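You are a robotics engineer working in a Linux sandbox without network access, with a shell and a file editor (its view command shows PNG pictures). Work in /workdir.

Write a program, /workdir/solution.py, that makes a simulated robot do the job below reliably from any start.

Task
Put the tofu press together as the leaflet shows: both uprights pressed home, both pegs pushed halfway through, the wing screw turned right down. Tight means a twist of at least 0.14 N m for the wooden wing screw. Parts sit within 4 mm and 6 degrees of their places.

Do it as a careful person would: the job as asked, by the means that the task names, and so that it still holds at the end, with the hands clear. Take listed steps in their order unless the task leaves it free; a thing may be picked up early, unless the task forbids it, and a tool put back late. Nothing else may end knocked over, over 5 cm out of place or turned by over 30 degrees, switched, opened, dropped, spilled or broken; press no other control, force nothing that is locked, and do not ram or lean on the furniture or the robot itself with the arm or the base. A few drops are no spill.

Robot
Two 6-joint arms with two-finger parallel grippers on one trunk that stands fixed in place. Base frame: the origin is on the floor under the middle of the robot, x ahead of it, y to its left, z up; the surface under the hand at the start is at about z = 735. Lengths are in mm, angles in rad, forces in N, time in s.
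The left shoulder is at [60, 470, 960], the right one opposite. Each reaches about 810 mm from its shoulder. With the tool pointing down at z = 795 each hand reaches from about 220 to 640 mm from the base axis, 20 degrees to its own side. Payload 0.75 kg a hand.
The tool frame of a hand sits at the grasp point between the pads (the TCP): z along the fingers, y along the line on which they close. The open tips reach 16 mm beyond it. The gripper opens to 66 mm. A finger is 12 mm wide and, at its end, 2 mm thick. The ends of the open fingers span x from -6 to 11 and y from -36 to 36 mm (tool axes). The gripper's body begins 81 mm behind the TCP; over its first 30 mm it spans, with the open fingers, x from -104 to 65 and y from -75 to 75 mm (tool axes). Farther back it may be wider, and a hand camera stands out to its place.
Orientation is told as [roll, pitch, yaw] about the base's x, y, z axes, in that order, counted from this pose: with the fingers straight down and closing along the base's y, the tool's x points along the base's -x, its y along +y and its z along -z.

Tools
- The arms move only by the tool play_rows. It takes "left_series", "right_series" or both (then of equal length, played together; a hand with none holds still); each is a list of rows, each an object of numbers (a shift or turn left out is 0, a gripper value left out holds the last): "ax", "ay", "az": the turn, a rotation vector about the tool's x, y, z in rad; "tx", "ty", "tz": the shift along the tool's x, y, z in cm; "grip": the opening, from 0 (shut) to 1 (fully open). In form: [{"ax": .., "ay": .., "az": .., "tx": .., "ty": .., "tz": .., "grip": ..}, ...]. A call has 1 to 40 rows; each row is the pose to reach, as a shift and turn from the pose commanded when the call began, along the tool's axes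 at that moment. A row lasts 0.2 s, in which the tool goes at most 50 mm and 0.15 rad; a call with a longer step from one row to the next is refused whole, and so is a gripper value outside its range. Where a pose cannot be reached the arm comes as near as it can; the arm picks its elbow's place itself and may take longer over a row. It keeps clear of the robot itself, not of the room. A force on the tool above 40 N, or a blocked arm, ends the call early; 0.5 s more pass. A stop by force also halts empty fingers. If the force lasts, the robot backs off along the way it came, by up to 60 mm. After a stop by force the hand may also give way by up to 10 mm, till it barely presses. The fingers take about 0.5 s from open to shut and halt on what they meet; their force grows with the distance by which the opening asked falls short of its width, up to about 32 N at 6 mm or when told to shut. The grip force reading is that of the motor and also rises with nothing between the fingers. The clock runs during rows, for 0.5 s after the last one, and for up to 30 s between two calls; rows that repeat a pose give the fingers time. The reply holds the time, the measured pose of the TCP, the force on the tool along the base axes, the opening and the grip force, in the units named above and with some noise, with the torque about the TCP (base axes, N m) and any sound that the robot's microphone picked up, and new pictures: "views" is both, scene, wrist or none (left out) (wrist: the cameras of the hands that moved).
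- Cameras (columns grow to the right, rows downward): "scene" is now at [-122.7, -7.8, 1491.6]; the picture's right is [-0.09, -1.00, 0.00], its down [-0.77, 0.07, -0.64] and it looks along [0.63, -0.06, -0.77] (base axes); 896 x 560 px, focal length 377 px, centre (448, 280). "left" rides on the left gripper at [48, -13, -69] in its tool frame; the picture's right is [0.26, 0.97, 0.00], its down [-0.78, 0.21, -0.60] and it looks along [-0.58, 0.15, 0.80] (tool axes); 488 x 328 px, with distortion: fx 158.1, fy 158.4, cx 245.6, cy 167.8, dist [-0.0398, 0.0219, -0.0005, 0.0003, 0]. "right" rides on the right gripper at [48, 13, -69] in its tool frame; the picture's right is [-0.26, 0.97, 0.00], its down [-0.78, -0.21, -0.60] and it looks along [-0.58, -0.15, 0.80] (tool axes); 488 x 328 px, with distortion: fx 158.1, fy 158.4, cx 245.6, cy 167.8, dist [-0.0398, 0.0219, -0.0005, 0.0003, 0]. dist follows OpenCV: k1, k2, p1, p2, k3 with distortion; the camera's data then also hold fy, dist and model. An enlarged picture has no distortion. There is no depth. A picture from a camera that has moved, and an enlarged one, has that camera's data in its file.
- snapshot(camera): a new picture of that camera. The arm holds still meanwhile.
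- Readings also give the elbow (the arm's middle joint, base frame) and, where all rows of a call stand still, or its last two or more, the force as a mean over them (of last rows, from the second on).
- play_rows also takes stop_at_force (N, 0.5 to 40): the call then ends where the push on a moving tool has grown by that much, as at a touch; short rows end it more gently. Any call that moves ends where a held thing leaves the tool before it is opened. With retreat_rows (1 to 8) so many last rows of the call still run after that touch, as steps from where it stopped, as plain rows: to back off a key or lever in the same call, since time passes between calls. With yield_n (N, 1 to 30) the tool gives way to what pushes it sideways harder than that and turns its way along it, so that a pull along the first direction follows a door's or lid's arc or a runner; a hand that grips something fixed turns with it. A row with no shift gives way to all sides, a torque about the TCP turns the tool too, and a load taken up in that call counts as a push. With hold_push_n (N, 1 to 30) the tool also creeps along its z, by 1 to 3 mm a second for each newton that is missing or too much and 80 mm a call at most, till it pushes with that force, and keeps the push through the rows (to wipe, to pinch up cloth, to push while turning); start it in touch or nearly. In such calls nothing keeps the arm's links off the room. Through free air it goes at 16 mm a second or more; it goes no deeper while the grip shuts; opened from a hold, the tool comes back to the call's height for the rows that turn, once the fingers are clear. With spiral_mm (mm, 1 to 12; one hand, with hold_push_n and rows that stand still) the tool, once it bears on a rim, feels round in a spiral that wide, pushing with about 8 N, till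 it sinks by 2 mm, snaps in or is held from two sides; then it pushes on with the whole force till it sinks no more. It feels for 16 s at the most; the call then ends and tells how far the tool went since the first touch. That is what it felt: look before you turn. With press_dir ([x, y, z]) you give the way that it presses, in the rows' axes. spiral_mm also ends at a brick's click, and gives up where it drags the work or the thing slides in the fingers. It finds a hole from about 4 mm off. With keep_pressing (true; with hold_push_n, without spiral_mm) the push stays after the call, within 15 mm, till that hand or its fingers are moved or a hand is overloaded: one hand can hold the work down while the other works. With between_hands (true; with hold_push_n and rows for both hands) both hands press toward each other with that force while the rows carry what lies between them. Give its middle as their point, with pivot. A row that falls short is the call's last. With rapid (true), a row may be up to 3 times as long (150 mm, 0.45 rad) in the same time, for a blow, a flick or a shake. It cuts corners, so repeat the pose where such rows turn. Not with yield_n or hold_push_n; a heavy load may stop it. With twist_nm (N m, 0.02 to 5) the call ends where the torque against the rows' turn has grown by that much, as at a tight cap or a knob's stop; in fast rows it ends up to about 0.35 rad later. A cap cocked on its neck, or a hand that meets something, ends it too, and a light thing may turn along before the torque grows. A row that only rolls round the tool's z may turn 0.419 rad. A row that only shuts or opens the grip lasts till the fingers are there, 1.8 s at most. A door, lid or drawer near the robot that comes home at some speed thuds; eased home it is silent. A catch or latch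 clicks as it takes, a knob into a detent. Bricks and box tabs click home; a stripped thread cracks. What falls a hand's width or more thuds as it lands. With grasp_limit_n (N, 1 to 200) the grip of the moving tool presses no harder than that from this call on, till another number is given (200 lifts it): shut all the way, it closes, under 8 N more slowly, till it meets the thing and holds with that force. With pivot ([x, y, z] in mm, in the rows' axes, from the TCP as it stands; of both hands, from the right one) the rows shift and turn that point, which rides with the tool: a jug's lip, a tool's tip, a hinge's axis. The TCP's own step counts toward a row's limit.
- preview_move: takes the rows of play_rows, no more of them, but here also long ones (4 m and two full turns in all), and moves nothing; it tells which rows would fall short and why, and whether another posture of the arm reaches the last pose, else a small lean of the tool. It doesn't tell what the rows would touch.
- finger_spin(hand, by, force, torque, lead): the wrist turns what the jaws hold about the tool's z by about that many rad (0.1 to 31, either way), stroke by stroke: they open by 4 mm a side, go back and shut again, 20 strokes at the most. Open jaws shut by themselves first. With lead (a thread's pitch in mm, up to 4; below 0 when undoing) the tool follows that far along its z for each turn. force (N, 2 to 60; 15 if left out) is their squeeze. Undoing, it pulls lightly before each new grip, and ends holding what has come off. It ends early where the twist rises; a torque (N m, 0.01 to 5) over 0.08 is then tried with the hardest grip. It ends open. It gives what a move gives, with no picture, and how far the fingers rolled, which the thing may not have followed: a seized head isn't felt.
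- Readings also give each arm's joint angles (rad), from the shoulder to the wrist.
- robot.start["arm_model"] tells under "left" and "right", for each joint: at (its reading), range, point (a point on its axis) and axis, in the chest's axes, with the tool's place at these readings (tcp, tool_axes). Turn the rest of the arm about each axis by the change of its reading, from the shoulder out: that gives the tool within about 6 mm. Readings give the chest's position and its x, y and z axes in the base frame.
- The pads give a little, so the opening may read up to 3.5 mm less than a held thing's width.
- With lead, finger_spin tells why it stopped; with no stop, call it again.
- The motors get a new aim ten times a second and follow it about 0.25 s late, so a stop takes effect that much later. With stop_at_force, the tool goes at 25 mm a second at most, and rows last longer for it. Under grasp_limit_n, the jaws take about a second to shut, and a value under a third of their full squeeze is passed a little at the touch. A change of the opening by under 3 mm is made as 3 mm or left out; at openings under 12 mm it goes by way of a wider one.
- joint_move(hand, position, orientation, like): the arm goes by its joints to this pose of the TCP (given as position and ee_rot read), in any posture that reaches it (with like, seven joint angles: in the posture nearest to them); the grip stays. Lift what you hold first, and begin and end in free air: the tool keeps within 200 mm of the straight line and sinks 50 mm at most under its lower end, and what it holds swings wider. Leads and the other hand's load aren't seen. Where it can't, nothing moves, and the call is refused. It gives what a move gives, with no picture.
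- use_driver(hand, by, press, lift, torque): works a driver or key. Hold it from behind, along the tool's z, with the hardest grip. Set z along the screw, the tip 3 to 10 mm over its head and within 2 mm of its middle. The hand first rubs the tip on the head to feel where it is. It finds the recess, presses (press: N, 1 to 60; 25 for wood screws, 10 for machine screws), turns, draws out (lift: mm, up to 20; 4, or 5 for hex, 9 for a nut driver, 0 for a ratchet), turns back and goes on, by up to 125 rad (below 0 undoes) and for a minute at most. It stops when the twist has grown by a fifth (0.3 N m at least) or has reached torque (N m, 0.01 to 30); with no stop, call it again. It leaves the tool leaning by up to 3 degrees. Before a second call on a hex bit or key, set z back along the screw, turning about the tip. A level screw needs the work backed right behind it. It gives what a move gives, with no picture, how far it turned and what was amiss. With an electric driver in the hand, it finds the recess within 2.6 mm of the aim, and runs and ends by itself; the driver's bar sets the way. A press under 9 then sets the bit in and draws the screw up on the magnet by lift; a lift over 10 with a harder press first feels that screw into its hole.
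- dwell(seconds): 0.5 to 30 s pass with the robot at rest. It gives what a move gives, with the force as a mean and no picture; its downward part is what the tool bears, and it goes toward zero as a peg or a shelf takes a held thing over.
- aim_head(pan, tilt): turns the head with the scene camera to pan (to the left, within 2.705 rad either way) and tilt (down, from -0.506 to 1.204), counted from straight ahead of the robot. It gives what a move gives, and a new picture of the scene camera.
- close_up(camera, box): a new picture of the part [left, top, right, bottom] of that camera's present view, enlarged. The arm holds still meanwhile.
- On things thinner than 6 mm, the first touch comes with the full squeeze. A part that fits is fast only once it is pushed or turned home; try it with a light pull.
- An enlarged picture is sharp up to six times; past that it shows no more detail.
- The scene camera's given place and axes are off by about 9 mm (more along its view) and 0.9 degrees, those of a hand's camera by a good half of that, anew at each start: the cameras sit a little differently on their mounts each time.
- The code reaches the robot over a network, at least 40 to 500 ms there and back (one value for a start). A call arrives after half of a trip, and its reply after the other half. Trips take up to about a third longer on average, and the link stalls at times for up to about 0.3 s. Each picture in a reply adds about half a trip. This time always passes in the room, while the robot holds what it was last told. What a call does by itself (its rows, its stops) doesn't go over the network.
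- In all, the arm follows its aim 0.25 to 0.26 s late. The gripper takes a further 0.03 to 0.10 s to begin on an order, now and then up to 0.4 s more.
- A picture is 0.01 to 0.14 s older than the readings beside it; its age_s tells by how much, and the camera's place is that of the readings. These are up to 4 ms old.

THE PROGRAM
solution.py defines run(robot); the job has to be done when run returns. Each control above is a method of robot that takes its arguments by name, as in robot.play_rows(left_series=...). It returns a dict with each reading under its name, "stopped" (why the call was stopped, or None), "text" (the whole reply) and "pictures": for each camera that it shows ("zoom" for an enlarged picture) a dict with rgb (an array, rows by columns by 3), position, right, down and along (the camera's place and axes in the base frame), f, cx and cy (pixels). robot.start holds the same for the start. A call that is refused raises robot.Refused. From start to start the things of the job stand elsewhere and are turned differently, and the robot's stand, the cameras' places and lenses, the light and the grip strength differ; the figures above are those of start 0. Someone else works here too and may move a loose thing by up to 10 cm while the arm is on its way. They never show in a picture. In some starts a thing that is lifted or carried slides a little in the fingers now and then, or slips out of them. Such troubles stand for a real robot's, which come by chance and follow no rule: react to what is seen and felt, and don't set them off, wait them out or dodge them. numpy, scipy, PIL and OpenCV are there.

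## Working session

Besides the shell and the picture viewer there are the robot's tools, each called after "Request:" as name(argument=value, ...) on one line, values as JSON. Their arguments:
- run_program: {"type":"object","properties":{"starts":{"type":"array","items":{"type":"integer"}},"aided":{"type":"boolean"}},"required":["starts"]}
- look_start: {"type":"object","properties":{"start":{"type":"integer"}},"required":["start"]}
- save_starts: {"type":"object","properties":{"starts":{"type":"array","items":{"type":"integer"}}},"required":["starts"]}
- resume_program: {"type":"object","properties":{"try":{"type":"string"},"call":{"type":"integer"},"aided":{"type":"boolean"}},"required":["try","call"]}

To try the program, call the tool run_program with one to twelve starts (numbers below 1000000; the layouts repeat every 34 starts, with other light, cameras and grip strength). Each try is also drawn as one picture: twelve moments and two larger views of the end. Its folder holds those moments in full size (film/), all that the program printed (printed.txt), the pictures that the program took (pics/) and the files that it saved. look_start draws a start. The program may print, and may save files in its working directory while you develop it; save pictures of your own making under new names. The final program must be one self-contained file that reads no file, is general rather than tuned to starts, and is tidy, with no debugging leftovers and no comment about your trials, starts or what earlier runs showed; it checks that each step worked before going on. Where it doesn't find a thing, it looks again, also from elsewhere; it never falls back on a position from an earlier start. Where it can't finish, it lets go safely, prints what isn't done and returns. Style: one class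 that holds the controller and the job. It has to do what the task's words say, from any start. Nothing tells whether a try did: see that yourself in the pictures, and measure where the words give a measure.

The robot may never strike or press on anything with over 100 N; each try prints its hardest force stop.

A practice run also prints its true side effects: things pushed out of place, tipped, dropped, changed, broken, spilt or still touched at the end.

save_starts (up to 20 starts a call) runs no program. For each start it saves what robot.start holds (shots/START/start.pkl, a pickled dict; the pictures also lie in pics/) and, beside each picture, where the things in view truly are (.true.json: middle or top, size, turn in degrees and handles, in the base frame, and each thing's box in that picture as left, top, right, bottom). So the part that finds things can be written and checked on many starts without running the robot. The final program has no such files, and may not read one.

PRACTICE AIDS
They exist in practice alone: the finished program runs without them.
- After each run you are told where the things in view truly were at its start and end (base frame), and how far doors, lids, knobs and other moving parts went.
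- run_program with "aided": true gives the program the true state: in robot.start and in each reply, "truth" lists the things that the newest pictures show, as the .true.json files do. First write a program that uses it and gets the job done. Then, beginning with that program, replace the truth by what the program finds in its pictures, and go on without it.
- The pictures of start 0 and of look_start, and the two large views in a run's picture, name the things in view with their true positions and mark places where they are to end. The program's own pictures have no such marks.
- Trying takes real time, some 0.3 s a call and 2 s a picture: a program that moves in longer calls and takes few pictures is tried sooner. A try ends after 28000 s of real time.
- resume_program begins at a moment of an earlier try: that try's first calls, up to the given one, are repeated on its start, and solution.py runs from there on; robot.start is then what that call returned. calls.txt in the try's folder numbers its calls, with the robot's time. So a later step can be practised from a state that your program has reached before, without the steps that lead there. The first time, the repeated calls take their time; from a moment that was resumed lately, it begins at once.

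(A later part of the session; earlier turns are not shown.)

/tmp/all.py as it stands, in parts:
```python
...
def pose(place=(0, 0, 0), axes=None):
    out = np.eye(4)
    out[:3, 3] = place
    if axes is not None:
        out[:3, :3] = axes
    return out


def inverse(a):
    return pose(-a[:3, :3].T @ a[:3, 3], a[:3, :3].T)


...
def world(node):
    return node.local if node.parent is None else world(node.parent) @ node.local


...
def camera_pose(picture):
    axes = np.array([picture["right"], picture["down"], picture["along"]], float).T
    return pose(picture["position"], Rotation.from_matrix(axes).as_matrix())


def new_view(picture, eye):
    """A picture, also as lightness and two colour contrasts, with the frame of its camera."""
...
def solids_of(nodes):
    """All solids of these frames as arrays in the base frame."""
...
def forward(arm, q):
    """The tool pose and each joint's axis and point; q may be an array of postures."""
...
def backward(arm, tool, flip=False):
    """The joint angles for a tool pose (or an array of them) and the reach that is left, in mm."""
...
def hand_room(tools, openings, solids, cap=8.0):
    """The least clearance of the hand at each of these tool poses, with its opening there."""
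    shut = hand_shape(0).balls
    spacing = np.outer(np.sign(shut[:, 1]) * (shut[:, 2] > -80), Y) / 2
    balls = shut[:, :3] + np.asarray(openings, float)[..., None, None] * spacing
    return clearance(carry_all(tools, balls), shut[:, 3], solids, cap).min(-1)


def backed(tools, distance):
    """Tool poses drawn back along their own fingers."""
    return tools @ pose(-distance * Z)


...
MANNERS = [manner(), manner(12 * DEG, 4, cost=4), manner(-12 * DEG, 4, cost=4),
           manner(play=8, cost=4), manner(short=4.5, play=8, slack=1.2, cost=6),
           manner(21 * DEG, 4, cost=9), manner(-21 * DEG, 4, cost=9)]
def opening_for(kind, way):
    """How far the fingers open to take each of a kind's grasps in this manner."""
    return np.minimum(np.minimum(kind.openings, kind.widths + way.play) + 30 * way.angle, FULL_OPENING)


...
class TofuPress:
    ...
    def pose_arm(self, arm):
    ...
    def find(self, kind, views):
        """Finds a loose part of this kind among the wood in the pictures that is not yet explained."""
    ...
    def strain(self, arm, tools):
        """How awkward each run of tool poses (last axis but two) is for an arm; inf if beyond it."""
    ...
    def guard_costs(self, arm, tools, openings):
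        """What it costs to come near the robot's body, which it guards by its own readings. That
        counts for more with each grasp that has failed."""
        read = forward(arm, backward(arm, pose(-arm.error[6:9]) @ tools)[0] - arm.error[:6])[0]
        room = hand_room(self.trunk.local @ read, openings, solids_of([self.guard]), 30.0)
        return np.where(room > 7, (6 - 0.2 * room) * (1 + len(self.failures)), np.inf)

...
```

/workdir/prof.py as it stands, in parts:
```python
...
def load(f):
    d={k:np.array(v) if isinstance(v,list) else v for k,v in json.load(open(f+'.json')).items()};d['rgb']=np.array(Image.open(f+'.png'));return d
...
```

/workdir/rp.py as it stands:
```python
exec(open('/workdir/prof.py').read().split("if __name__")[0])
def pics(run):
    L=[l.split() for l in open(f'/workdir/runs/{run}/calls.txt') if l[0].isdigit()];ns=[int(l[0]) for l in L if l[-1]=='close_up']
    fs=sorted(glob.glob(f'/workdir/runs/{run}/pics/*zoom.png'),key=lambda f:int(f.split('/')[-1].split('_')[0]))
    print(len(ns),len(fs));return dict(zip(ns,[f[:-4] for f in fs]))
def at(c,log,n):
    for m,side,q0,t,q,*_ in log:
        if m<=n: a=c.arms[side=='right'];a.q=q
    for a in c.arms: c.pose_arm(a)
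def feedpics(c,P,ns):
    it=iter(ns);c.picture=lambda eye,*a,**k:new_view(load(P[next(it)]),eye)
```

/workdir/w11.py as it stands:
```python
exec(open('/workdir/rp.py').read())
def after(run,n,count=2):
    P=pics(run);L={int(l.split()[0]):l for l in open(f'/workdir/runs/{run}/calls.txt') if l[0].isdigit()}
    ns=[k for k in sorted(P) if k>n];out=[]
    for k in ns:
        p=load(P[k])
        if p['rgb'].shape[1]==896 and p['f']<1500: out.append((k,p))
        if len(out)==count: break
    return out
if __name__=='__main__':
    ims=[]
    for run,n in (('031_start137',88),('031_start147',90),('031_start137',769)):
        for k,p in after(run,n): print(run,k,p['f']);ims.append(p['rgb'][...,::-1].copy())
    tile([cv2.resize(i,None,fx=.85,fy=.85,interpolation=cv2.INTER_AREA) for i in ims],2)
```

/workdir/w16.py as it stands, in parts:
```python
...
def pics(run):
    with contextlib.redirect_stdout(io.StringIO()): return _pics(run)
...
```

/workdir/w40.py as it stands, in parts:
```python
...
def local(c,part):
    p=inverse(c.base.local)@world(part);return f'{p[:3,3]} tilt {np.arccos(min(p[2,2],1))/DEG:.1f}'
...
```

View /workdir/runs/043_start261/film.png

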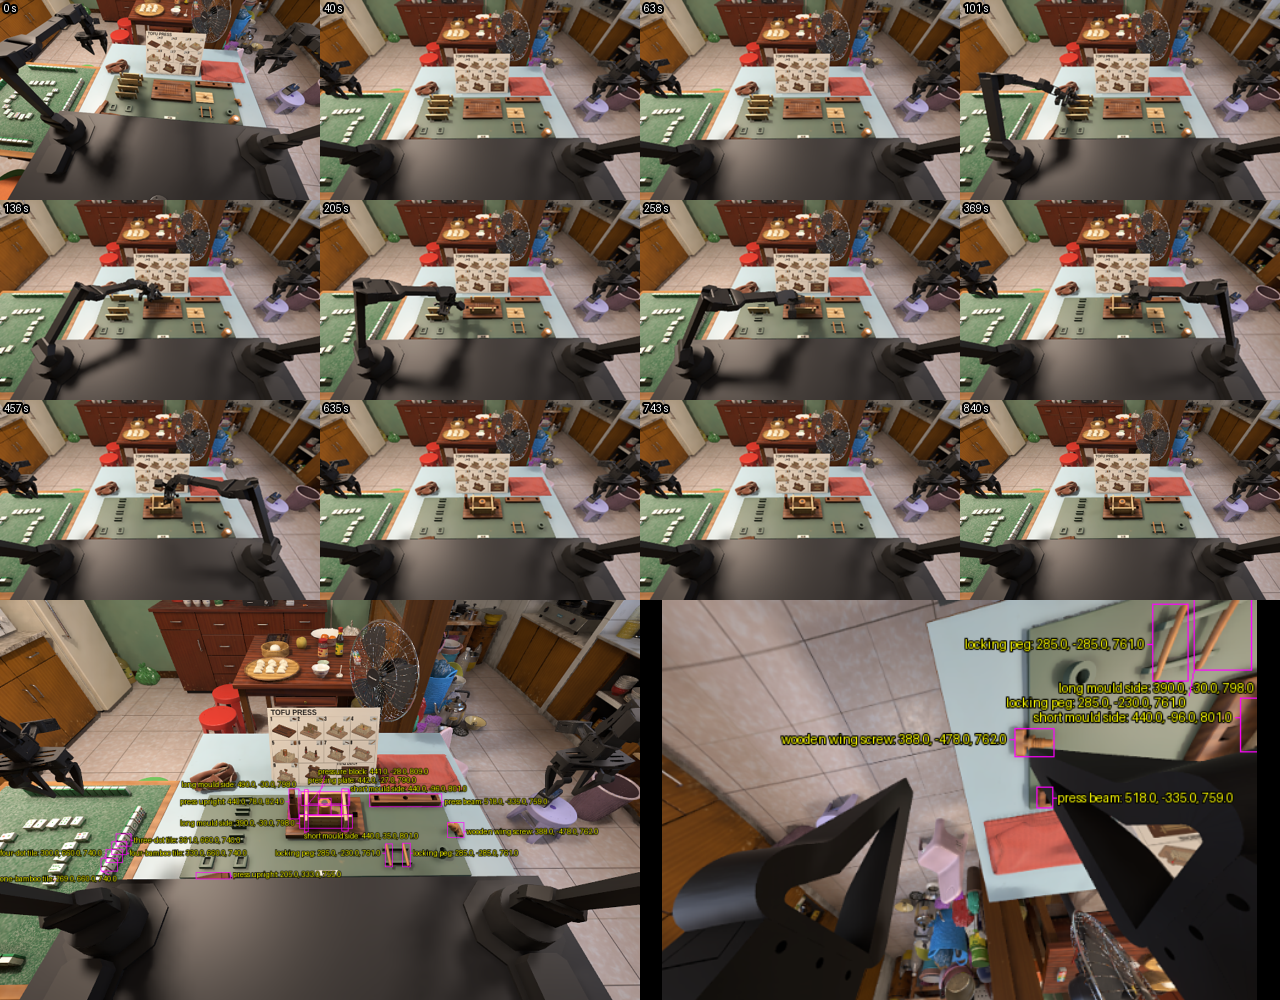

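```bash
cd /workdir; export OMP_NUM_THREADS=1 OPENBLAS_NUM_THREADS=1; cat > w41.py <<'E'
exec(open('/workdir/w11.py').read().split("\nif __name__")[0])
np.set_printoptions(precision=1,suppress=True,linewidth=200)
c=ck('043_start261/ck_405.pkl')
print(c.trunk.local[:3,3],[a.error for a in c.arms],c.base.local[:3,3])
P=pics('043_start261')
print(sorted(P)[-12:])
print(open('/workdir/runs/043_start261/calls.txt').read().split('\n')[395:406])
for t in json.load(open('/workdir/shots/23/pics/000_left.true.json'))['things']+json.load(open('/workdir/shots/23/pics/000_scene.true.json'))['things']:
    if 'upright' in t['name']: print(t)
E
python3 w41.py; cat src/i_see.py | sed -n 1,400p
```

```text
[ 3.3  8.5 -0.8] [array([-0. , -0. , -0. ,  0.1,  0. ,  0.1, -2.9, 10.7, -1.8,  0. ,  0. ,  0. ,  0. ,  0. ,  0. ]), array([ 0. ,  0. , -0. , -0. ,  0. , -0.1,  9.5,  6.3,  0.2, -0. , -0. , -0. ,  0. ,  0. ,  0. ])] [440.9 -19.7 771. ]
199 199
[431, 432, 433, 438, 439, 440, 443, 444, 447, 448, 449, 450]
['396 716.7 s close_up', '397 717.1 s close_up', '398 720.1 s play_rows', '399 725.1 s play_rows', '400 725.4 s close_up', '401 726.0 s close_up', '402 726.4 s close_up', '403 731.2 s close_up', '404 736.8 s play_rows', '405 737.8 s joint_move', '406 738.5 s close_up']
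{'name': 'press upright', 'centre': [240.0, 415.0, 760.0], 'size': [26.0, 32.0, 142.0], 'yaw': 103.0, 'tilt': 90, 'foot_top_z': [747.0, 773.0], 'box': [316, -3, 364, 38]}
{'name': 'press upright', 'centre': [205.0, 333.0, 755.0], 'size': [26.0, 32.0, 142.0], 'yaw': 173.0, 'tilt': 90, 'foot_top_z': [735.0, 775.0]}
{'name': 'press upright', 'centre': [240.0, 415.0, 760.0], 'size': [26.0, 32.0, 142.0], 'yaw': 103.0, 'tilt': 90, 'foot_top_z': [747.0, 773.0], 'box': [261, 239, 300, 277]}
{'name': 'press upright', 'centre': [205.0, 333.0, 755.0], 'size': [26.0, 32.0, 142.0], 'yaw': 173.0, 'tilt': 90, 'foot_top_z': [735.0, 775.0], 'box': [279, 273, 337, 281]}

    # ------------------------------------------------------------ seeing

    def blockers(self):
        return [self.trunk, self.board, self.base] + self.parts + [n for a in self.arms for n in [a.tool] + a.links]

    def built(self):
        """The base and the parts that are on it."""
        return [self.base] + [part for part in self.parts if part.parent is self.base]

    def picture(self, eye, points, margin=12.0):
        """An enlarged picture that takes in these points, with so many mm around them."""
        lens = self.lenses[eye.name]
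        local = carry(inverse(world(eye)), points)
        depth = np.maximum(local[:, 2:], 0.3 * np.linalg.norm(local, axis=1, keepdims=True))
        pixels, border = lens.centre + lens.f * local[:, :2] / depth, lens.f * margin / depth
        low, high = np.clip((pixels - border).min(0), 0, lens.size), np.clip((pixels + border).max(0), 0, lens.size)
        size = lens.size * np.clip(((high - low) / lens.size).max(), 1 / 6, 0.98)
        corner = np.clip((low + high - size) / 2, 0, lens.size - size)
        reply = self.robot.close_up(camera=eye.name, box=np.r_[corner, corner + size].tolist())
        return new_view(reply["pictures"]["zoom"], eye)

    def in_kit(self, points):
        return carry(self.base.local, points)

    def on_board(self, points):
        return carry(world(self.board), points)

    def over_base(self, points):
        return (np.abs(carry(inverse(self.base.local), points)[..., :2]) < (100, 150)).all(-1)

    def new_part(self, kind, place, shift=2.0, angle=2.0):
        part = frame(place, shape=kind.shape, name=kind.name)
        part.kind, part.doubt, part.step, part.merit = kind, np.linalg.inv(spread(shift, angle)), None, 1.0
        return part

    def find_kit(self, pan, tilt):
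        """Finds the base with the board and its racks, and with them the head camera's true pose.
        Gives pictures of the table, or None."""
        picture = self.take(self.robot.aim_head(pan=pan, tilt=tilt))["pictures"]["scene"]
        given = camera_pose(picture)
        self.head = frame(given, name="scene")
        view = new_view(picture, self.head)
        self.base = frame(pose(), shape=base_shape())
        self.board = frame(pose(), self.base, board_shape())
        self.table = frame(pose(), self.board)
        self.table.fronts = np.full(len(STRIPS), 130)
        turns = turn(np.arange(-16, 17, 4)[:, None] * DEG * Z)
        spots = level_net((330, 720), (-260, 260), SURFACE - TABLE_TOP, 6)
        tone = view.image[..., 1]
        wood = np.clip((tone - np.percentile(sample(tone, project(view, spots)[0]), 25) - 0.18) / 0.2, 0, 1)
        scores = sweep(view, self.base.shape, turns, spots, wood, np.zeros(wood.shape, bool))
        kinds, flipped = self.kinds, turn(np.pi * X)
        stowed = [(kinds.long, pose((x, 300, 9))) for x in (30, 85)]
        stowed += [(kinds.short, pose((x, 300, 6), flipped)) for x in (-30, -85)]
        stowed += [(kinds.peg, pose((-155, y, -10), turn(np.pi / 2 * Y))) for y in (-200, -255)]
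        self.parts = [self.new_part(kind, place, 1.5, 1.0) for kind, place in stowed]
        for part in self.parts:
            part.parent = self.base
        things = [self.base, self.board] + self.parts
        level = np.diag([10, 10, 0.01, 1e-5, 1e-5, 3 * DEG]) ** 2
        depth = 14 ** 2 * np.outer(*[np.r_[given[:3, 2], 0, 0, 0]] * 2)
        head_belief = (self.head, given, np.linalg.inv(np.linalg.inv(spread(7, 0.8)) + depth))
        for _ in range(4):
            k, i = np.unravel_index(scores.argmax(), scores.shape)
            scores[:, np.linalg.norm(spots - spots[i], axis=1) < 25] = -9
            self.base.local, self.head.local = pose(spots[i], turns[k]), given.copy()
            views = self.survey()
            for _ in range(3):
                search(views, things, things, self.base, level * 0.3)
                search(views, things, things, self.head, np.linalg.inv(spread(3, 0.3)) + depth, 3000)
                beliefs = [(self.base, self.base.local.copy(), np.linalg.inv(level * 4)), head_belief]
                result = fit(views, things, things, beliefs, (9, 6, 4, 2.5, 1.5))
                if min(result.share(self.base), result.share(*things)) > 0.68:
                    break
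            if result.share(*things) > 0.58:
                break
        else:
            return None
        views += [self.picture(self.head, self.in_kit([(-85, -135, -24), (-85, 135, -24), (85, 0, 0)]))]
        fit(views, things, things, beliefs, (2.5, 1.5, 1, 1))
        for node in self.parts + [self.board]:
            attach(node, None)
        self.base.doubt = sliding(0.5)
        self.head.home = self.head.local.copy()
        return views[:2]

    def survey(self):
        return [self.picture(self.head, self.on_board([(-260, 560 * s, -30), (-260, -60 * s, -30), (110, 0, 40)]))
                for s in (1, -1)]

    def overlook(self, arm):
        """Pictures of an arm's side of the table from above, by its hand's camera."""
        side = np.sign(arm.shoulder[1])
        self.grip(arm, FULL_OPENING)
        self.travel(arm, self.posture(arm, self.within_reach(arm, pose(self.on_board((-90, 150 * side, 250)), TOOL_DOWN))))
        self.look([arm], [], self.outline(self.base), head=False)
        return [self.picture(arm.eye, self.on_board([(x, y * side, BOARD_TOP) for x in (-190, 160) for y in span]))
                for span in ((-40, 240), (200, 480))]

    def within_reach(self, arm, tool):
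        while backward(arm, tool)[1] < 25:
            tool = shifted(tool, 10 * unit(arm.shoulder - tool[:3, 3]) * [1, 1, 0.2])
        return tool

    def outline(self, part, near=None, reach=70.0):
        """A thing's skin in the base frame, or what of it lies within reach of a point."""
        points = carry(world(part), part.shape.skin)
        if near is None:
            return points
        distances = np.linalg.norm(points - near, axis=1)
        return points[distances < max(reach, distances.min() + 10)]

    def woodiness(self, view):
        """Where a picture shows any wood, and where pale wood. Wood is redder than the board; in a glare
        it is hardly so, but much lighter."""
        pixels = project(view, self.on_board(level_net((-210, 110), (-440, 440), BOARD_TOP, 20)))[0]
        pixels = pixels[((pixels > 0) & (pixels < view.size)).all(1)]
        colours = sample(view.image, pixels) if len(pixels) > 8 else view.image.reshape(-1, 3)
        tones = colours[:, 1] + 0.5 * colours[:, 2]
        plain = np.median(colours[tones <= np.percentile(tones, 50 if len(pixels) > 8 else 20)], axis=0)
        light, red, yellow = np.moveaxis(view.image - plain, 2, 0)
        glaring = np.minimum((light - 0.36) / 0.1, np.minimum(red - 0.05, yellow + 0.03) / 0.06)
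        wood = np.clip(np.maximum((red + 0.5 * yellow - 0.2) / 0.18, glaring), 0, 1)
        return wood, wood * np.clip(np.minimum(0.56 - red, light + 0.45) / 0.1, 0, 1)

    def wood_in(self, view, kind):
        """Where a picture has the colour of a kind of part, and where that tells nothing."""
        (wood, pale), nodes = self.woodiness(view), [node for node in self.blockers() if node is not self.board]
        grid = np.mgrid[0:view.size[1], 0:view.size[0]][::-1].transpose(1, 2, 0)
        x, y, _ = np.moveaxis(carry(inverse(self.board.local), ray_to_level(view, grid, SURFACE)), 2, 0)
        beyond = (x < -252) | (x > np.interp(y, STRIPS, self.table.fronts)) | (np.abs(y) > 585)
        if kind.pale:
            wood = np.where(silhouette(view, [self.base], 3), pale, wood)
            nodes = [node for node in nodes if node is not self.base]
        return wood, beyond | silhouette(view, nodes, 2)

    def note_clutter(self, views):
        """Notes, strip by strip, how far the table behind the board is free of other things."""
        depths = np.arange(128, 206, 3)
        points = self.on_board(np.stack(np.broadcast_arrays(depths[:, None], STRIPS, TABLE_TOP), -1))
        taken = np.zeros(points.shape[:2], bool)
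        for view in views:
            pixels = project(view, points)[0]
            other = self.woodiness(view)[0] * ~silhouette(view, [self.base] + self.parts, 4)
            taken |= (sample(other, pixels) > 0.5) & ((pixels > 0) & (pixels < view.size)).all(-1)
        fronts = np.where(taken, depths[:, None], np.where(np.abs(STRIPS) < 230, 160, depths[-1])).min(0)
        self.table.fronts = minimum_filter1d(fronts, 5) - 3
        self.table.shape = table_shape(self.table.fronts)

    def sight(self, view, part):
        return unit(world(part)[:3, 3] - world(view.eye)[:3, 3])

    def lay_down(self, part, view, perched):
        """Slides a part along the camera's line of sight till it rests on the board or the table. It is left
        higher where it would lie well inside some other thing or, if perched, on the first thing it meets."""
        up = part.local[:3, 2] * np.sign(part.local[2, 2])
        if up[2] > np.cos(8 * DEG):
            part.local = nudge(part.local, np.r_[0, 0, 0, np.cross(up, Z)])
        ray = self.sight(view, part)
        places = np.array([shifted(part.local, ray * s) for s in np.arange(-90, 70, 0.6)])
        points = carry_all(places, np.vstack([part.shape.skin, part.shape.edges[::5, :3]]))
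        local = carry(inverse(self.board.local), points)
        on_board = (local[..., 0] > -220) & (local[..., 0] < 120) & (np.abs(local[..., 1]) < 450)
        floor = np.where(on_board, BOARD_TOP, np.where(local[..., 0] > -255, TABLE_TOP, -1e3))
        above = np.logical_and.accumulate((local[..., 2] - floor).min(1) > -0.7)
        others = solids_of([n for n in [self.board, self.base] + self.parts if n is not part])
        room = clearance(points[above], 0, others, 1.0).min(1)
        free = np.nonzero(np.logical_and.accumulate(room > -0.7) if perched else room > -3.5)[0]
        if len(free):
            part.local = places[free[-1]]

    def judge(self, part, view, wood, known, reaches=(5, 3, 1.5, 1), perched=False):
        """Fits a guess at a loose part to a picture and notes how well it matches."""
        blockers = self.blockers() + [part]
        for spans in (reaches, reaches[-2:]):
            self.lay_down(part, view, perched)
            tilt = 0.7 if abs(part.local[2, 2]) > 0.999 else 5
            belief = spread(np.array([6, 6, 1.5]), np.array([tilt, tilt, 10]))
            result = fit([view], [part], blockers, [(part, part.local.copy(), belief)], spans)
        sunk = -clearance(self.outline(part), 0, solids_of([self.board, self.base] + self.parts), 1.0).min()
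        part.merit = result.share(part) * overlap(view, part, wood, known) - 0.05 * np.clip(sunk - 2, 0, 3)
        poor, ray = max(0.85 - part.merit, 0), np.r_[self.sight(view, part), 0, 0, 0]
        part.doubt = result.covariance + np.linalg.inv(spread(0.7 + 6 * poor, 1.2 + 15 * poor)) + 9 * np.outer(ray, ray)
        return part

    def guesses(self, kind, view):
        """Places and turns at which a part of this kind may lie in a picture, with their merits."""
        wood, known = self.wood_in(view, kind)
        spare = cv2.erode(((wood > 0.5) & ~known).astype(np.uint8), np.ones((3, 3), np.uint8))
        pixels = np.argwhere(spare[::3, ::3])[:, ::-1] * 3.0
        pixels = pixels[::1 + len(pixels) // 1500]
        parts, half_turn = [], max(20, int(0.32 * np.abs(kind.shape.skin).max()))
        for rest in kind.rests if len(pixels) else ():
            count = 2 * half_turn if abs(rest[2, 2]) < 0.99 else half_turn if len(kind.twins) == 2 else 1
            turns = turn(np.arange(count)[:, None] * np.pi / half_turn * Z) @ rest
            level = self.base.local[2, 3] - (kind.shape.skin @ rest[2]).min()
            places = ray_to_level(view, pixels, level)
            places = np.where(self.over_base(places)[:, None], places, ray_to_level(view, pixels, level + BOARD_TOP))
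            scores = sweep(view, kind.shape, turns, places, wood, known)
            for _ in range(3):
                k, i = np.unravel_index(scores.argmax(), scores.shape)
                parts.append((scores[k, i], self.new_part(kind, pose(places[i], turns[k]))))
                alike = np.einsum("nij,ij->n", turns, turns[k]) > 2.75
                scores[np.outer(alike, np.linalg.norm(pixels - pixels[i], axis=1) < 14)] = -9
        best = max([score for score, _ in parts], default=0)
        return [self.judge(part, view, wood, known, (7, 4, 2.5, 2)) for score, part in parts if score > 0.6 * best]

    def find(self, kind, views):
        """Finds a loose part of this kind among the wood in the pictures that is not yet explained."""
        guesses = sorted((part for view in views for part in self.guesses(kind, view)), key=lambda part: -part.merit)
        found = []
        while guesses and guesses[0].merit > 0.2 and len(found) < 3 and all(part.merit < 0.6 for part in found):
            sight = self.sight(views[0], guesses[0])
            alike = [part for part in guesses if length(self.sight(views[0], part) - sight) < 0.045]
            found.append(self.refine(alike[:8], self.picture(views[0].eye, self.outline(alike[0]), 25)))
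            guesses = [part for part in guesses if not among(part, alike)]
        return max((part for part in found if part.merit > 0.35), key=lambda part: part.merit, default=None)

    def refine(self, guesses, view):
        """The best of these guesses at one part, and of poses like them, by an enlarged picture."""
        best, kind = guesses[0], guesses[0].kind
        rivals = [part.local for part in guesses] + [best.local @ pose(axes=turn(v)) for v in self.look_alikes(kind)]
        levers = np.array([np.linalg.norm(np.cross(kind.shape.skin, axis), axis=1).max() for axis in (X, Y, Z)])
        wood, known = self.wood_in(view, kind)
        best.merit = 0
        for _ in range(4):
            tried = [self.judge(self.new_part(kind, place), view, wood, known) for place in rivals]
            merit, best = best.merit, max(tried + [best], key=lambda part: part.merit)
            raised = self.judge(self.new_part(kind, best.local), view, wood, known, perched=True)
            best = max(best, raised, key=lambda part: part.merit)
            if best.merit > 0.9 or best.merit < merit + 0.02:
                break
            rivals = [best.local @ pose(axes=turn(k * v)) for v in np.diag(8 / levers) for k in (-1, 1)]
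            leaders = [best]
            for part in sorted(tried, key=lambda part: -part.merit) if best.merit < 0.75 else ():
                if all(part.local[2, :3] @ leader.local[2, :3] < 0.8 for leader in leaders):
                    leaders.append(part)
            for leader in leaders[:4]:
                probe = self.new_part(kind, leader.local)
                girth = np.ptp(self.outline(probe)[:, :2], axis=0).max()
                doubt = np.linalg.inv(spread(3, 250 / levers.max())) + sliding(1, 350 / girth)
                search([view], [probe], self.blockers() + [probe], probe, doubt)
                rivals.append(probe.local)
        self.turned_over(best, view)
        return best

    def turned_over(self, part, view):
        """Tells by its grey disc whether the block is the other way up than believed, and amends that."""
        if part.kind is not self.kinds.block:
            return False
        eye = world(view.eye)[:3, 3]
        facing = -self.sight(view, part) @ world(part)[:3, 2]
        ring = turn(np.arange(16)[:, None] * np.pi / 8 * Z) @ X
        rings = [carry(world(part), radius * ring + 28 * np.sign(facing) * Z) for radius in (6, 16.5)]
        solids = solids_of([node for node in self.blockers() if node is not part])
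        rings = [points[~hidden(points, eye, solids, 1.5)] for points in rings]
        if abs(facing) < 0.3 or min(len(points) for points in rings) < 8:
            return False
        middle, rim = (np.median(sample(view.image[..., 1], project(view, points)[0])) for points in rings)
        if (middle < rim - 0.2) == (facing > 0):
            return False
        part.local = part.local @ pose(axes=turn(np.pi * X))
        return True

    def look_alikes(self, kind):
        """Turns under which a part has much the same outline."""
        if kind is self.kinds.upright:
            return [np.pi * X, np.pi / 2 * Z, np.pi * unit(X + Y)]
        if kind is self.kinds.screw:
            return [a * DEG * Z for a in (-60, -30, 30, 60, 90)]
        if kind is self.kinds.beam:
            return [np.pi / 2 * Y]
        return [np.pi * X] if kind is self.kinds.block else []

    def missing(self, kind):
        return sum(step.kind is kind for step in self.steps) - sum(part.kind is kind for part in self.parts)

    def find_parts(self, views):
        """Seeks whatever parts are not accounted for, the large ones first."""
        kinds = self.kinds
        for kind in (kinds.beam, kinds.long, kinds.short, kinds.plate, kinds.upright, kinds.block, kinds.screw, kinds.peg):
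            for _ in range(self.missing(kind)):
                part = self.find(kind, views)
                if part:
                    self.parts.append(part)

    def find_fingers(self, arm, views):
        """Finds where the hand's camera truly sits from the outline of the open fingers."""
        given, best = arm.eye.local.copy(), None
        for start in np.array([(0, 0, 0), (5, 5, 5), (-5, 5, -5), (5, -5, -5), (-5, -5, 5)], float):
            arm.eye.local = shifted(given, start)
            fingers = frame(pose(), arm.tool, hand_shape(FULL_OPENING))
            search(views, [fingers], [], arm.eye, np.linalg.inv(spread(5, 0.1)))
            result = fit(views, [fingers], [], [(arm.eye, given, spread(7, 0.25))], (3, 2, 1.5, 1, 1))
            if best is None or result.share(fingers) > best[0]:
                best = (result.share(fingers), arm.eye.local)
        arm.eye.local = best[1]

    def calibrate(self, arm):
        """Learns an arm's error by looking at the base from a few sides."""
        self.grip(arm, FULL_OPENING)
        tips = [(0, -45, 16), (0, 45, 16), (0, 0, -25)]
        views = [self.picture(arm.eye, carry(arm.tool.local, tips))]
        toward = unit((self.base.local[:3, 3] - arm.shoulder) * [1, 1, 0])
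        facing, good = np.arctan2(toward[1], toward[0]), 0
        for back, high, lean, spin in ((170, 200, 0, 0), (130, 170, -0.3, 0.9), (130, 170, 0.3, -0.9)) * 2:
            axes = turn(facing * Z) @ turn(lean * X) @ turn(-0.25 * Y) @ turn(spin * Z) @ TOOL_DOWN
            target = self.within_reach(arm, pose(self.base.local[:3, 3] - back * toward + high * Z, axes))
            self.travel(arm, self.posture(arm, target))
            if len(views) == 1:
                views.append(self.picture(arm.eye, carry(arm.tool.local, tips)))
                self.find_fingers(arm, views)
            seen = self.look([arm], [], self.in_kit([(x, y, 0) for x in (-120, 100) for y in (-200, 200)]), head=False)
            good += seen.share(self.base) > 0.55
            if good == 3:
                return
        raise Trouble(f"the {arm.side} hand's camera does not find the base")

    def look(self, arms, parts, points, head=True):
        """Fits the hands, what they hold, the base and the given parts to new pictures of these
        points. Where one of them matches poorly, it is sought more and more widely."""
        views = [self.picture(arm.eye, points) for arm in arms] + ([self.picture(self.head, points)] if head else [])
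        held = [arm.held for arm in arms if arm.held]
        for part in held:
            part.doubt = part.doubt + np.linalg.inv(spread(0.4, 0.5)) * (part.parent is not self.base)
        parts = [part for part in parts if not among(part, held)] + held
        nodes = [arm.tool for arm in arms] + parts + [self.base]
        things = [self.base, self.board] + [p for p in self.parts if p.step or among(p, parts)]
        starts = [node.local.copy() for node in nodes]
        doubts = [self.tool_doubt(arm) for arm in arms] + [node.doubt for node in nodes[len(arms):]]
        result, at_base = self.match(views, things, nodes, starts, doubts), head and self.over_base(points).any()
        for limit, shift, angle in ((0.78, 5, 9), (0.6, 15, 22)):
            poor = [part for part in parts if result.share(part) < limit and not (part.step and limit > 0.7)]
            lost = at_base and result.seen(*self.built()) > 20 and result.share(*self.built()) < limit - 0.13
            if not poor and not lost:
                break
            judged, poor = poor + self.built() * bool(lost), poor + [self.base] * bool(lost)
            found = [node.local for node in nodes]
            wider = [doubt + self.wandering(node, shift, angle) if among(node, poor) else doubt
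                     for node, doubt in zip(nodes, doubts)]
            second = self.match(views, things, nodes, starts, wider)
            if second.share(*judged) > result.share(*judged) + 0.07:
                result = second
            else:
                for node, place in zip(nodes, found):
                    node.local = place
        result.views = views
        if result.share(*things) < 0.35:
            for node, start in zip(nodes, starts):
                node.local = start
            return result
        blocks = [result.covariance[6 * k:6 * k + 6, 6 * k:6 * k + 6] for k in range(len(nodes))]
        for arm, block in zip(arms, blocks):
            self.correct(arm, block)
        for part, block in zip(parts, blocks[len(arms):]):
            part.doubt = block + np.linalg.inv(spread(0.15, 0.1))
        self.base.doubt = blocks[-1] + sliding(0.1)
        return result

    def wandering(self, node, shift, angle):
        """The covariance of the ways in which a thing may have moved unseen."""
        if node is self.base:
            return sliding(shift, angle / 2)
        if node.parent is None:
            return sliding(shift, angle / 2) + np.linalg.inv(spread(shift / 4, angle / 5))
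        if node.parent is not self.base:
            return swinging(node, shift, angle)
        if node.kind is self.kinds.screw:
            return np.linalg.inv(spread(shift / 10, np.array([0.2, 0.2, 1]) * angle))
        if node.kind is self.kinds.peg:
            return np.linalg.inv(spread(np.array([shift, 0.6, 0.15]), np.array([0.3, 0.2, 2.0])))
        if node.kind is self.kinds.long:
            foot = node.local[:3, 3] * [1, 1, 0]
            return pivoting(node, foot, np.array([0.1, 0.1, 0.2]) * shift, np.array([0.1, 0.5, 0.05]) * angle)
        return np.linalg.inv(spread(shift / 2, angle / 2))

    def match(self, views, things, nodes, starts, doubts):
        """Fits frames from these starting poses, with a search first for those much in doubt."""
        blockers = self.blockers()
        for node, start in zip(nodes, starts):
            node.local = start.copy()
        sizes = [np.sqrt(np.diag(d)[:3].max()) + 60 * np.sqrt(np.diag(d)[3:].max()) for d in doubts]
        for node, doubt, size in zip(nodes, doubts, sizes):
            if size > 3.5:
                search(views, things, blockers, node, doubt * 1.5, 4000 if size > 10 else 1500)
        beliefs = [(node, start, np.linalg.inv(doubt)) for node, start, doubt in zip(nodes, starts, doubts)]
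        beliefs.append((self.head, self.head.home, spread(0.4, 0.02)))
        return fit(views, things, blockers, beliefs, (4, 2.5, 1.5, 1, 1) if max(sizes) > 2 else (2.5, 1.5, 1, 1))

    def best_match(self, views, node, starts, doubt):
        """Fits one thing, or the base with all that is on it, from each of these poses and leaves it at
        the best; tells how well it matches."""
        things = self.built() if node is self.base else [node]
        tries = [(self.match(views, things, [node], [start], [doubt]).share(*things), node.local) for start in starts]
        share, node.local = max(tries, key=lambda attempt: attempt[0])
        node.doubt = doubt * min(1.0, 2.0 / doubt[0, 0])
        return share
```

```bash
cd /workdir; export OMP_NUM_THREADS=1 OPENBLAS_NUM_THREADS=1; cat > w41.py <<'E'
exec(open('/workdir/w11.py').read().split("\nif __name__")[0])
np.set_printoptions(precision=2,suppress=True,linewidth=200)
c=ck('043_start261/ck_405.pkl')
P=pics('043_start261')
p=load(P[403]);a=c.arms[0]
import copy
q0=a.q.copy()
a.q=backward(a,camera_pose(p)@inverse(a.eye.local))[0];c.pose_arm(a)
view=new_view(p,a.eye)
cv2.imwrite('m.png',p['rgb'][...,::-1])
c.picture=lambda eye,*aa,**k:new_view(load(P[403]),eye)
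part=c.find(c.kinds.upright,[new_view(load(P[402]),a.eye)])
print(part.merit,part.local)
c.parts.append(part)
a.q=q0;c.pose_arm(a)
pickle.dump(part.local,open('up23.pkl','wb'))
kind=part.kind
for way in MANNERS:
    at=world(part)@kind.grasps@way.lean
    tools=np.stack([at, backed(at, 18), backed(at, 40), pose(30 * Z) @ at], 1)
    st=c.strain(a,tools);op=opening_for(kind,way)
    rooms={n:hand_room(tools,op[:,None],solids_of(o)).min(1)+way.slack for n,o in dict(trunk=[c.trunk],guard=[c.guard],table=[c.table],board=[c.board]).items()}
    g=c.guard_costs(a,at,op)
    ok=dict(strain=np.isfinite(st),g=np.isfinite(g),**{n:r>0.3 for n,r in rooms.items()})
    print(way.cost,{n:int(v.sum()) for n,v in ok.items()},'all but:',{n:int(np.all([v for m,v in ok.items() if m!=n],0).sum()) for n in ok})
    base=ok['strain']&ok['table']&ok['board']&ok['trunk']
    for k in np.nonzero(base)[0][:8]:
        read = forward(a, backward(a, pose(-a.error[6:9]) @ at[k])[0] - a.error[:6])[0]
        print('  ',k,kind.widths[k],at[k][:3,3],'z',at[k][:3,2],'y',at[k][:3,1],st[k].round(1),{n:round(float(r[k]),1) for n,r in rooms.items()},hand_room(c.trunk.local @ read, op[k], solids_of([c.guard]), 30.0))
E
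python3 w41.py
```

```text
199 199
0.7313711887425713 [[ -0.95  -0.22  -0.21 207.77]
 [ -0.23   0.07   0.97 332.9 ]
 [ -0.2    0.97  -0.12 758.3 ]
 [  0.     0.     0.     1.  ]]
0.0 {'strain': 233, 'g': 113, 'trunk': 268, 'guard': 124, 'table': 112, 'board': 158} all but: {'strain': 0, 'g': 0, 'trunk': 0, 'guard': 0, 'table': 0, 'board': 0}
4 {'strain': 236, 'g': 144, 'trunk': 285, 'guard': 166, 'table': 110, 'board': 194} all but: {'strain': 0, 'g': 0, 'trunk': 0, 'guard': 0, 'table': 0, 'board': 0}
   52 32.0 [218.73 285.79 769.22] z [-0.22  0.63 -0.74] y [0.93 0.37 0.05] 0.6 {'trunk': 3.4, 'guard': -6.7, 'table': 8.0, 'board': 8.0} -5.9354105
4 {'strain': 245, 'g': 142, 'trunk': 295, 'guard': 164, 'table': 114, 'board': 189} all but: {'strain': 0, 'g': 0, 'trunk': 0, 'guard': 0, 'table': 0, 'board': 0}
4 {'strain': 233, 'g': 116, 'trunk': 268, 'guard': 124, 'table': 112, 'board': 172} all but: {'strain': 0, 'g': 0, 'trunk': 0, 'guard': 0, 'table': 0, 'board': 0}
6 {'strain': 228, 'g': 120, 'trunk': 272, 'guard': 126, 'table': 114, 'board': 214} all but: {'strain': 0, 'g': 0, 'trunk': 0, 'guard': 0, 'table': 0, 'board': 0}
9 {'strain': 241, 'g': 166, 'trunk': 310, 'guard': 193, 'table': 102, 'board': 179} all but: {'strain': 5, 'g': 5, 'trunk': 5, 'guard': 5, 'table': 5, 'board': 5}
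   49 32.0 [217.98 290.37 773.51] z [-0.22  0.17 -0.96] y [ 0.94  0.31 -0.16] 0.7 {'trunk': 2.1, 'guard': 0.2, 'table': 8.0, 'board': 5.9} 5.0293703
   50 32.0 [218.62 288.77 772.33] z [-0.26  0.31 -0.91] y [ 0.92  0.37 -0.14] 0.6 {'trunk': 7.9, 'guard': 2.7, 'table': 8.0, 'board': 5.9} 9.049438
   51 32.0 [219.25 287.4  770.88] z [-0.31  0.45 -0.84] y [ 0.9   0.42 -0.11] 0.6 {'trunk': 8.0, 'guard': 6.1, 'table': 8.0, 'board': 6.4} 11.512447
   52 32.0 [219.87 286.32 769.2 ] z [-0.36  0.57 -0.74] y [ 0.88  0.47 -0.07] 0.6 {'trunk': 8.0, 'guard': 8.0, 'table': 8.0, 'board': 7.2} 10.500406
   164 32.0 [215.22 304.29 770.45] z [-0.26  0.31 -0.91] y [ 0.92  0.37 -0.14] 0.6 {'trunk': 4.5, 'guard': -0.9, 'table': 8.0, 'board': 4.0} 5.9040794
   165 32.0 [215.86 302.92 769.  ] z [-0.31  0.45 -0.84] y [ 0.9   0.42 -0.11] 0.6 {'trunk': 8.0, 'guard': 2.7, 'table': 8.0, 'board': 4.5} 8.208887
   166 32.0 [216.47 301.84 767.32] z [-0.36  0.57 -0.74] y [ 0.88  0.47 -0.07] 0.6 {'trunk': 8.0, 'guard': 6.5, 'table': 8.0, 'board': 5.3} 7.19511
9 {'strain': 252, 'g': 161, 'trunk': 307, 'guard': 196, 'table': 102, 'board': 168} all but: {'strain': 5, 'g': 4, 'trunk': 3, 'guard': 4, 'table': 3, 'board': 3}
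   4 32.0 [217.73 291.06 773.89] z [-0.36  0.57 -0.74] y [-0.88 -0.47  0.07] 3.2 {'trunk': 8.0, 'guard': 7.3, 'table': 8.0, 'board': 7.4} 10.161697
   5 32.0 [217.13 292.92 774.63] z [-0.31  0.45 -0.84] y [-0.9  -0.42  0.11] 1.4 {'trunk': 8.0, 'guard': 3.8, 'table': 8.0, 'board': 6.5} 10.976046
   6 32.0 [216.56 294.89 775.02] z [-0.26  0.31 -0.91] y [-0.92 -0.37  0.14] 1.0 {'trunk': 5.8, 'guard': 1.4, 'table': 8.0, 'board': 6.0} 7.3797355
   116 32.0 [214.34 306.58 772.01] z [-0.36  0.57 -0.74] y [-0.88 -0.47  0.07] 2.8 {'trunk': 8.0, 'guard': 3.9, 'table': 8.0, 'board': 5.5} 6.768157
   117 32.0 [213.73 308.44 772.75] z [-0.31  0.45 -0.84] y [-0.9  -0.42  0.11] 1.3 {'trunk': 8.0, 'guard': 0.2, 'table': 8.0, 'board': 4.6} 7.8677673
   118 32.0 [213.17 310.41 773.14] z [-0.26  0.31 -0.91] y [-0.92 -0.37  0.14] 1.0 {'trunk': 2.4, 'guard': -2.5, 'table': 8.0, 'board': 4.1} 4.019746
```

```bash
cd /workdir; grep -h -E "plan .* way [1-9]" runs/0[234]*/printed.txt | sed 's/  */ /g' | cut -c1-110 | head -30; grep -l -E "plan .* way [1-9]" runs/0[234]*/printed.txt; grep -h "body" runs/0*/printed.txt | cut -c1-260 | sort | uniq -c | sort -rn | head -12; grep -n "def upright_shape" -A16 src/c_parts.py; grep -n "^PAD\|^RELEASE" src/*.py;  grep -n "def hand_shape" -B22 -A28 src/c_parts.py
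```

```text
 plan upright left cost 5.9 way 4 direct True w32.0 pad [ 0. 0. -6.] tilt 40 (0.1s)
 plan upright right cost 8.1 way 4 direct True w24.0 pad [ 0. 0. 60.] tilt 40 (0.4s)
 plan upright right cost 10.8 way 4 direct True w24.0 pad [ 0. 0. 60.] tilt 39 (0.4s)
 plan upright left cost 12.9 way 4 direct False w32.0 pad [ 0. 0. -38.] tilt 39 (0.4s)
 plan upright left cost 13.0 way 4 direct False w32.0 pad [ 0. 0. -38.] tilt 55 (0.3s)
 plan upright right cost 13.0 way 4 direct True w24.0 pad [ 0. 0. 60.] tilt 39 (0.4s)
 plan upright left cost 13.3 way 4 direct False w32.0 pad [ 0. 0. -6.] tilt 55 (0.3s)
 plan upright right cost 8.4 way 4 direct True w24.0 pad [ 0. 0. 60.] tilt 40 (0.5s)
 plan upright right cost 10.8 way 4 direct True w24.0 pad [ 0. 0. 60.] tilt 40 (0.5s)
 plan upright left cost 13.0 way 4 direct False w24.0 pad [ 0. 0. 60.] tilt 47 (0.5s)
 plan upright right cost 10.4 way 4 direct True w24.0 pad [ 0. 0. 38.] tilt 64 (0.5s)
 plan beam right cost 13.2 way 4 direct True w44.0 pad [ 0. 75. 2.] tilt 50 (0.0s)
 plan wing screw right cost 7.1 way 4 direct True w54.0 pad [ 0. 0. 27.] tilt 24 (0.4s)
 plan upright left cost 17.4 way 4 direct False w26.0 pad [ 0. 0. -22.] tilt 0 (0.8s)
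 plan upright left cost 17.5 way 4 direct False w26.0 pad [ 0. 0. -38.] tilt 0 (1.1s)
 plan upright left cost 19.9 way 4 direct False w26.0 pad [ 0. 0. -22.] tilt 0 (1.4s)
 plan upright left cost 14.8 way 9 direct True w32.0 pad [ 0. 0. -38.] tilt 35 (13.4s)
 plan upright right cost 19.2 way 9 direct True w24.0 pad [ 0. 0. 60.] tilt 47 (0.3s)
 plan upright right cost 16.6 way 9 direct True w24.0 pad [ 0. 0. 60.] tilt 55 (0.4s)
 plan wing screw right cost 9.3 way 4 direct True w28.0 pad [0. 0. 4.3] tilt 4 (0.5s)
 plan upright left cost 12.2 way 6 direct True w18.0 pad [ 0. 0. 38.] tilt 0 (0.2s)
 plan upright left cost 17.5 way 4 direct False w26.0 pad [ 0. 0. -22.] tilt 0 (0.5s)
 plan wing screw right cost 7.9 way 4 direct True w28.0 pad [0. 0. 1.8] tilt 3 (0.4s)
runs/032_start175/printed.txt
runs/032_start182/printed.txt
runs/036_start184/printed.txt
runs/036_start187/printed.txt
runs/036_start189/printed.txt
runs/036_start209/printed.txt
runs/039_start231/printed.txt
runs/043_start255/printed.txt
      3 right upright: the left arm was stopped: row 5 (row 5: the arm would meet the robot's body; short by 5.0 mm and 0.0 rad)
      1 {'stopped': None, 'right hand would fall short': "row 2, 3 (row 2: the arm would meet the robot's body; short by 23.0 mm and 0.017 rad; no clear posture reaches the last pose from here; it does with the tool turned by [0.14, 0.175, 0.14] rad about the base axe
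      1 {'stopped': None, 'left hand would fall short': "row 1, 2, 3 (row 1: the arm would meet the robot's body; short by 21.0 mm and 0.07 rad; no clear posture reaches the last pose from here; it does with the tool turned by [-0.052, 0.227, 0.122] rad about the base
      1 right upright: the left arm was stopped: row 5 (row 5: the arm would meet the robot's body; short by 4.0 mm and 0.0 rad)
      1 right upright: the left arm was stopped: row 4 (row 4: the arm would meet the robot's body; short by 4.0 mm and 0.0 rad)
      1 right upright: the left arm was stopped: row 4 (row 4: the arm would meet the robot's body; short by 3.0 mm and 0.0 rad)
      1 right upright: the left arm was stopped: row 2 (row 2: the arm would meet the robot's body; short by 3.0 mm and 0.0 rad)
      1 right upright: the left arm was stopped: row 1 (row 1: the arm would meet the robot's body; short by 6.0 mm and 0.017 rad)
      1 right upright: the left arm was stopped: row 1 (row 1: the arm would meet the robot's body; short by 4.0 mm and 0.017 rad)
      1 right hand would fall short: row 2, 3 (row 2: the arm would meet the robot's body; short by 23.0 mm and 0.017 rad; no clear posture reaches the last pose from here; it does with the tool turned by [0.14, 0.175, 0.14] rad about the base axes)
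      1 left hand would fall short: row 10, 11, 12, 13, 14, 15, 16, 17 (row 10: the arm would meet the robot's body; short by 5.0 mm and 0.0 rad; no clear posture reaches the last pose from here)
      1 left hand would fall short: row 1, 2, 3 (row 1: the arm would meet the robot's body; short by 21.0 mm and 0.07 rad; no clear posture reaches the last pose from here; it does with the tool turned by [-0.052, 0.227, 0.122] rad about the base axes)
86:def upright_shape():
87-    s = new_shape()
88-    add_box(s, (-16, -13, -53), (16, 13, 23), 2.0)
89-    add_box(s, (-12, -9, -71), (12, 9, -53), 1.75, ends=(1, 0))
90-    add_box(s, (-12, -9, 23), (12, 9, 71), 2.0, ends=(0, 1))
91-    for k in (-1, 1):
92-        add_circle(s, (12 * k, 0, 52), k * X, 4.5, hole=True, weight=1.5)
93-    return finished(s)
94-
95-
96-def beam_shape():
97-    s = new_shape()
98-    add_box(s, (-22, -130, -12), (22, 130, 12), 2.25)
99-    for k in (-1, 1):
100-        add_circle(s, (0, 0, 12 * k), k * Z, 9.5, hole=True)
101-        for y in (-POST_Y, POST_Y):
102-            add_slot(s, (0, y, 12 * k), (12.6, 9.7), k)
src/c_parts.py:132:PAD = np.array([3.5, 0.0, 8.0])
122-    add_solid(s, (-8.2, -8.2, -20), (8.2, 8.2, -2), round_=True)
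123-    add_rod(s, 7, -32.5, -20, ends=(0, 0))
124-    add_rod(s, 5, -35.5, -32.5, ends=(0, 0), weight=0)
125-    add_circle(s, (0, 0, -35.5), -Z, 5, weight=1.5)
126-    return finished(s)
127-
128-
129-# ---------------------------------------------------------------- the robot's own shapes
130-
131-FULL_OPENING, RELEASE = 66.0, 7.0
132-PAD = np.array([3.5, 0.0, 8.0])
133-HAND_CAMERA = np.array([48.0, 0.0, -69.0])
134-
135-
136-def finger_section(z, opening):
137-    """A finger's extent at z in tool axes: lowest and highest x, inner and outer y."""
138-    back = 16 - z
139-    return (-1.3 - 0.346 * back, 8.3 + 0.21 * back, opening / 2 + 0.06 + 0.092 * back,
140-            opening / 2 + min(2.7 + 0.406 * back, 28))
141-
142-
143-@lru_cache(maxsize=None)
144:def hand_shape(opening):
145-    """The gripper in tool axes. Its edges are the fingers' outline as the hand's camera sees it;
146-    its balls (middle and radius) enclose it, with more room the farther they are from the tips."""
147-    s, balls = new_shape(), []
148-    for k in (-1, 1):
149-        levels = (16, 11, 5, -2, -10, -22, -36, -56)
150-        for top, bottom in zip(levels, levels[1:]):
151-            low, high, _, outer = finger_section(0.3 * top + 0.7 * bottom, opening)
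152-            inner = finger_section(top, opening)[2]
153-            add_solid(s, (low, min(k * inner, k * outer), bottom), (high, max(k * inner, k * outer), top))
154-        middle = k * (opening / 2 + 18)
155-        add_solid(s, (-26, middle - 10, -77), (24, middle + 10, -56))
156-        for i, j, first, second in ((0, 2, -X, -k * Y), (1, 3, X, k * Y)):
157-            ends = [finger_section(z, opening) for z in (16, -22)]
158-            add_edge(s, *[(e[i], k * e[j], z) for e, z in zip(ends, (16, -22))], first, second, step=2)
159-        low, high, inner, _ = finger_section(16, opening)
160-        add_edge(s, (low, k * inner, 16), (high, k * inner, 16), -k * Y, Z, step=1.2)
161-        for z in (14.4, 12, 9, 5.5, 1.5, -3.5, -10, -17, -25, -35, -47, -64):
162-            low, high, inner, outer = finger_section(max(z, -56), opening)
163-            radius = (outer - inner) / 2
164-            balls += [(x, k * (inner + outer) / 2, z, radius * (1.1 if z > 0 else 1.25))
165-                      for x in np.linspace(low + 0.8 * radius, high - 0.8 * radius, 3 if z > -30 else 2)]
166-    add_solid(s, (-23, -76, -103), (23, 76, -77))
167-    add_solid(s, (-42, -26, -200), (24, 26, -103))
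168-    add_solid(s, (-118, -24, -145), (-42, 24, -98))
169-    add_solid(s, (20, -32, -104), (65, 32, -79))
170-    balls += [(x, y, -90, 21) for x in (-11, 11) for y in np.linspace(-64, 64, 6)]
171-    balls += [(-8, 0, z, 42) for z in (-130, -165, -200)] + [(x, 0, -121, 36) for x in (-60, -96)]
172-    balls += [(50, y, -91, 24) for y in (-16, 16)]
```

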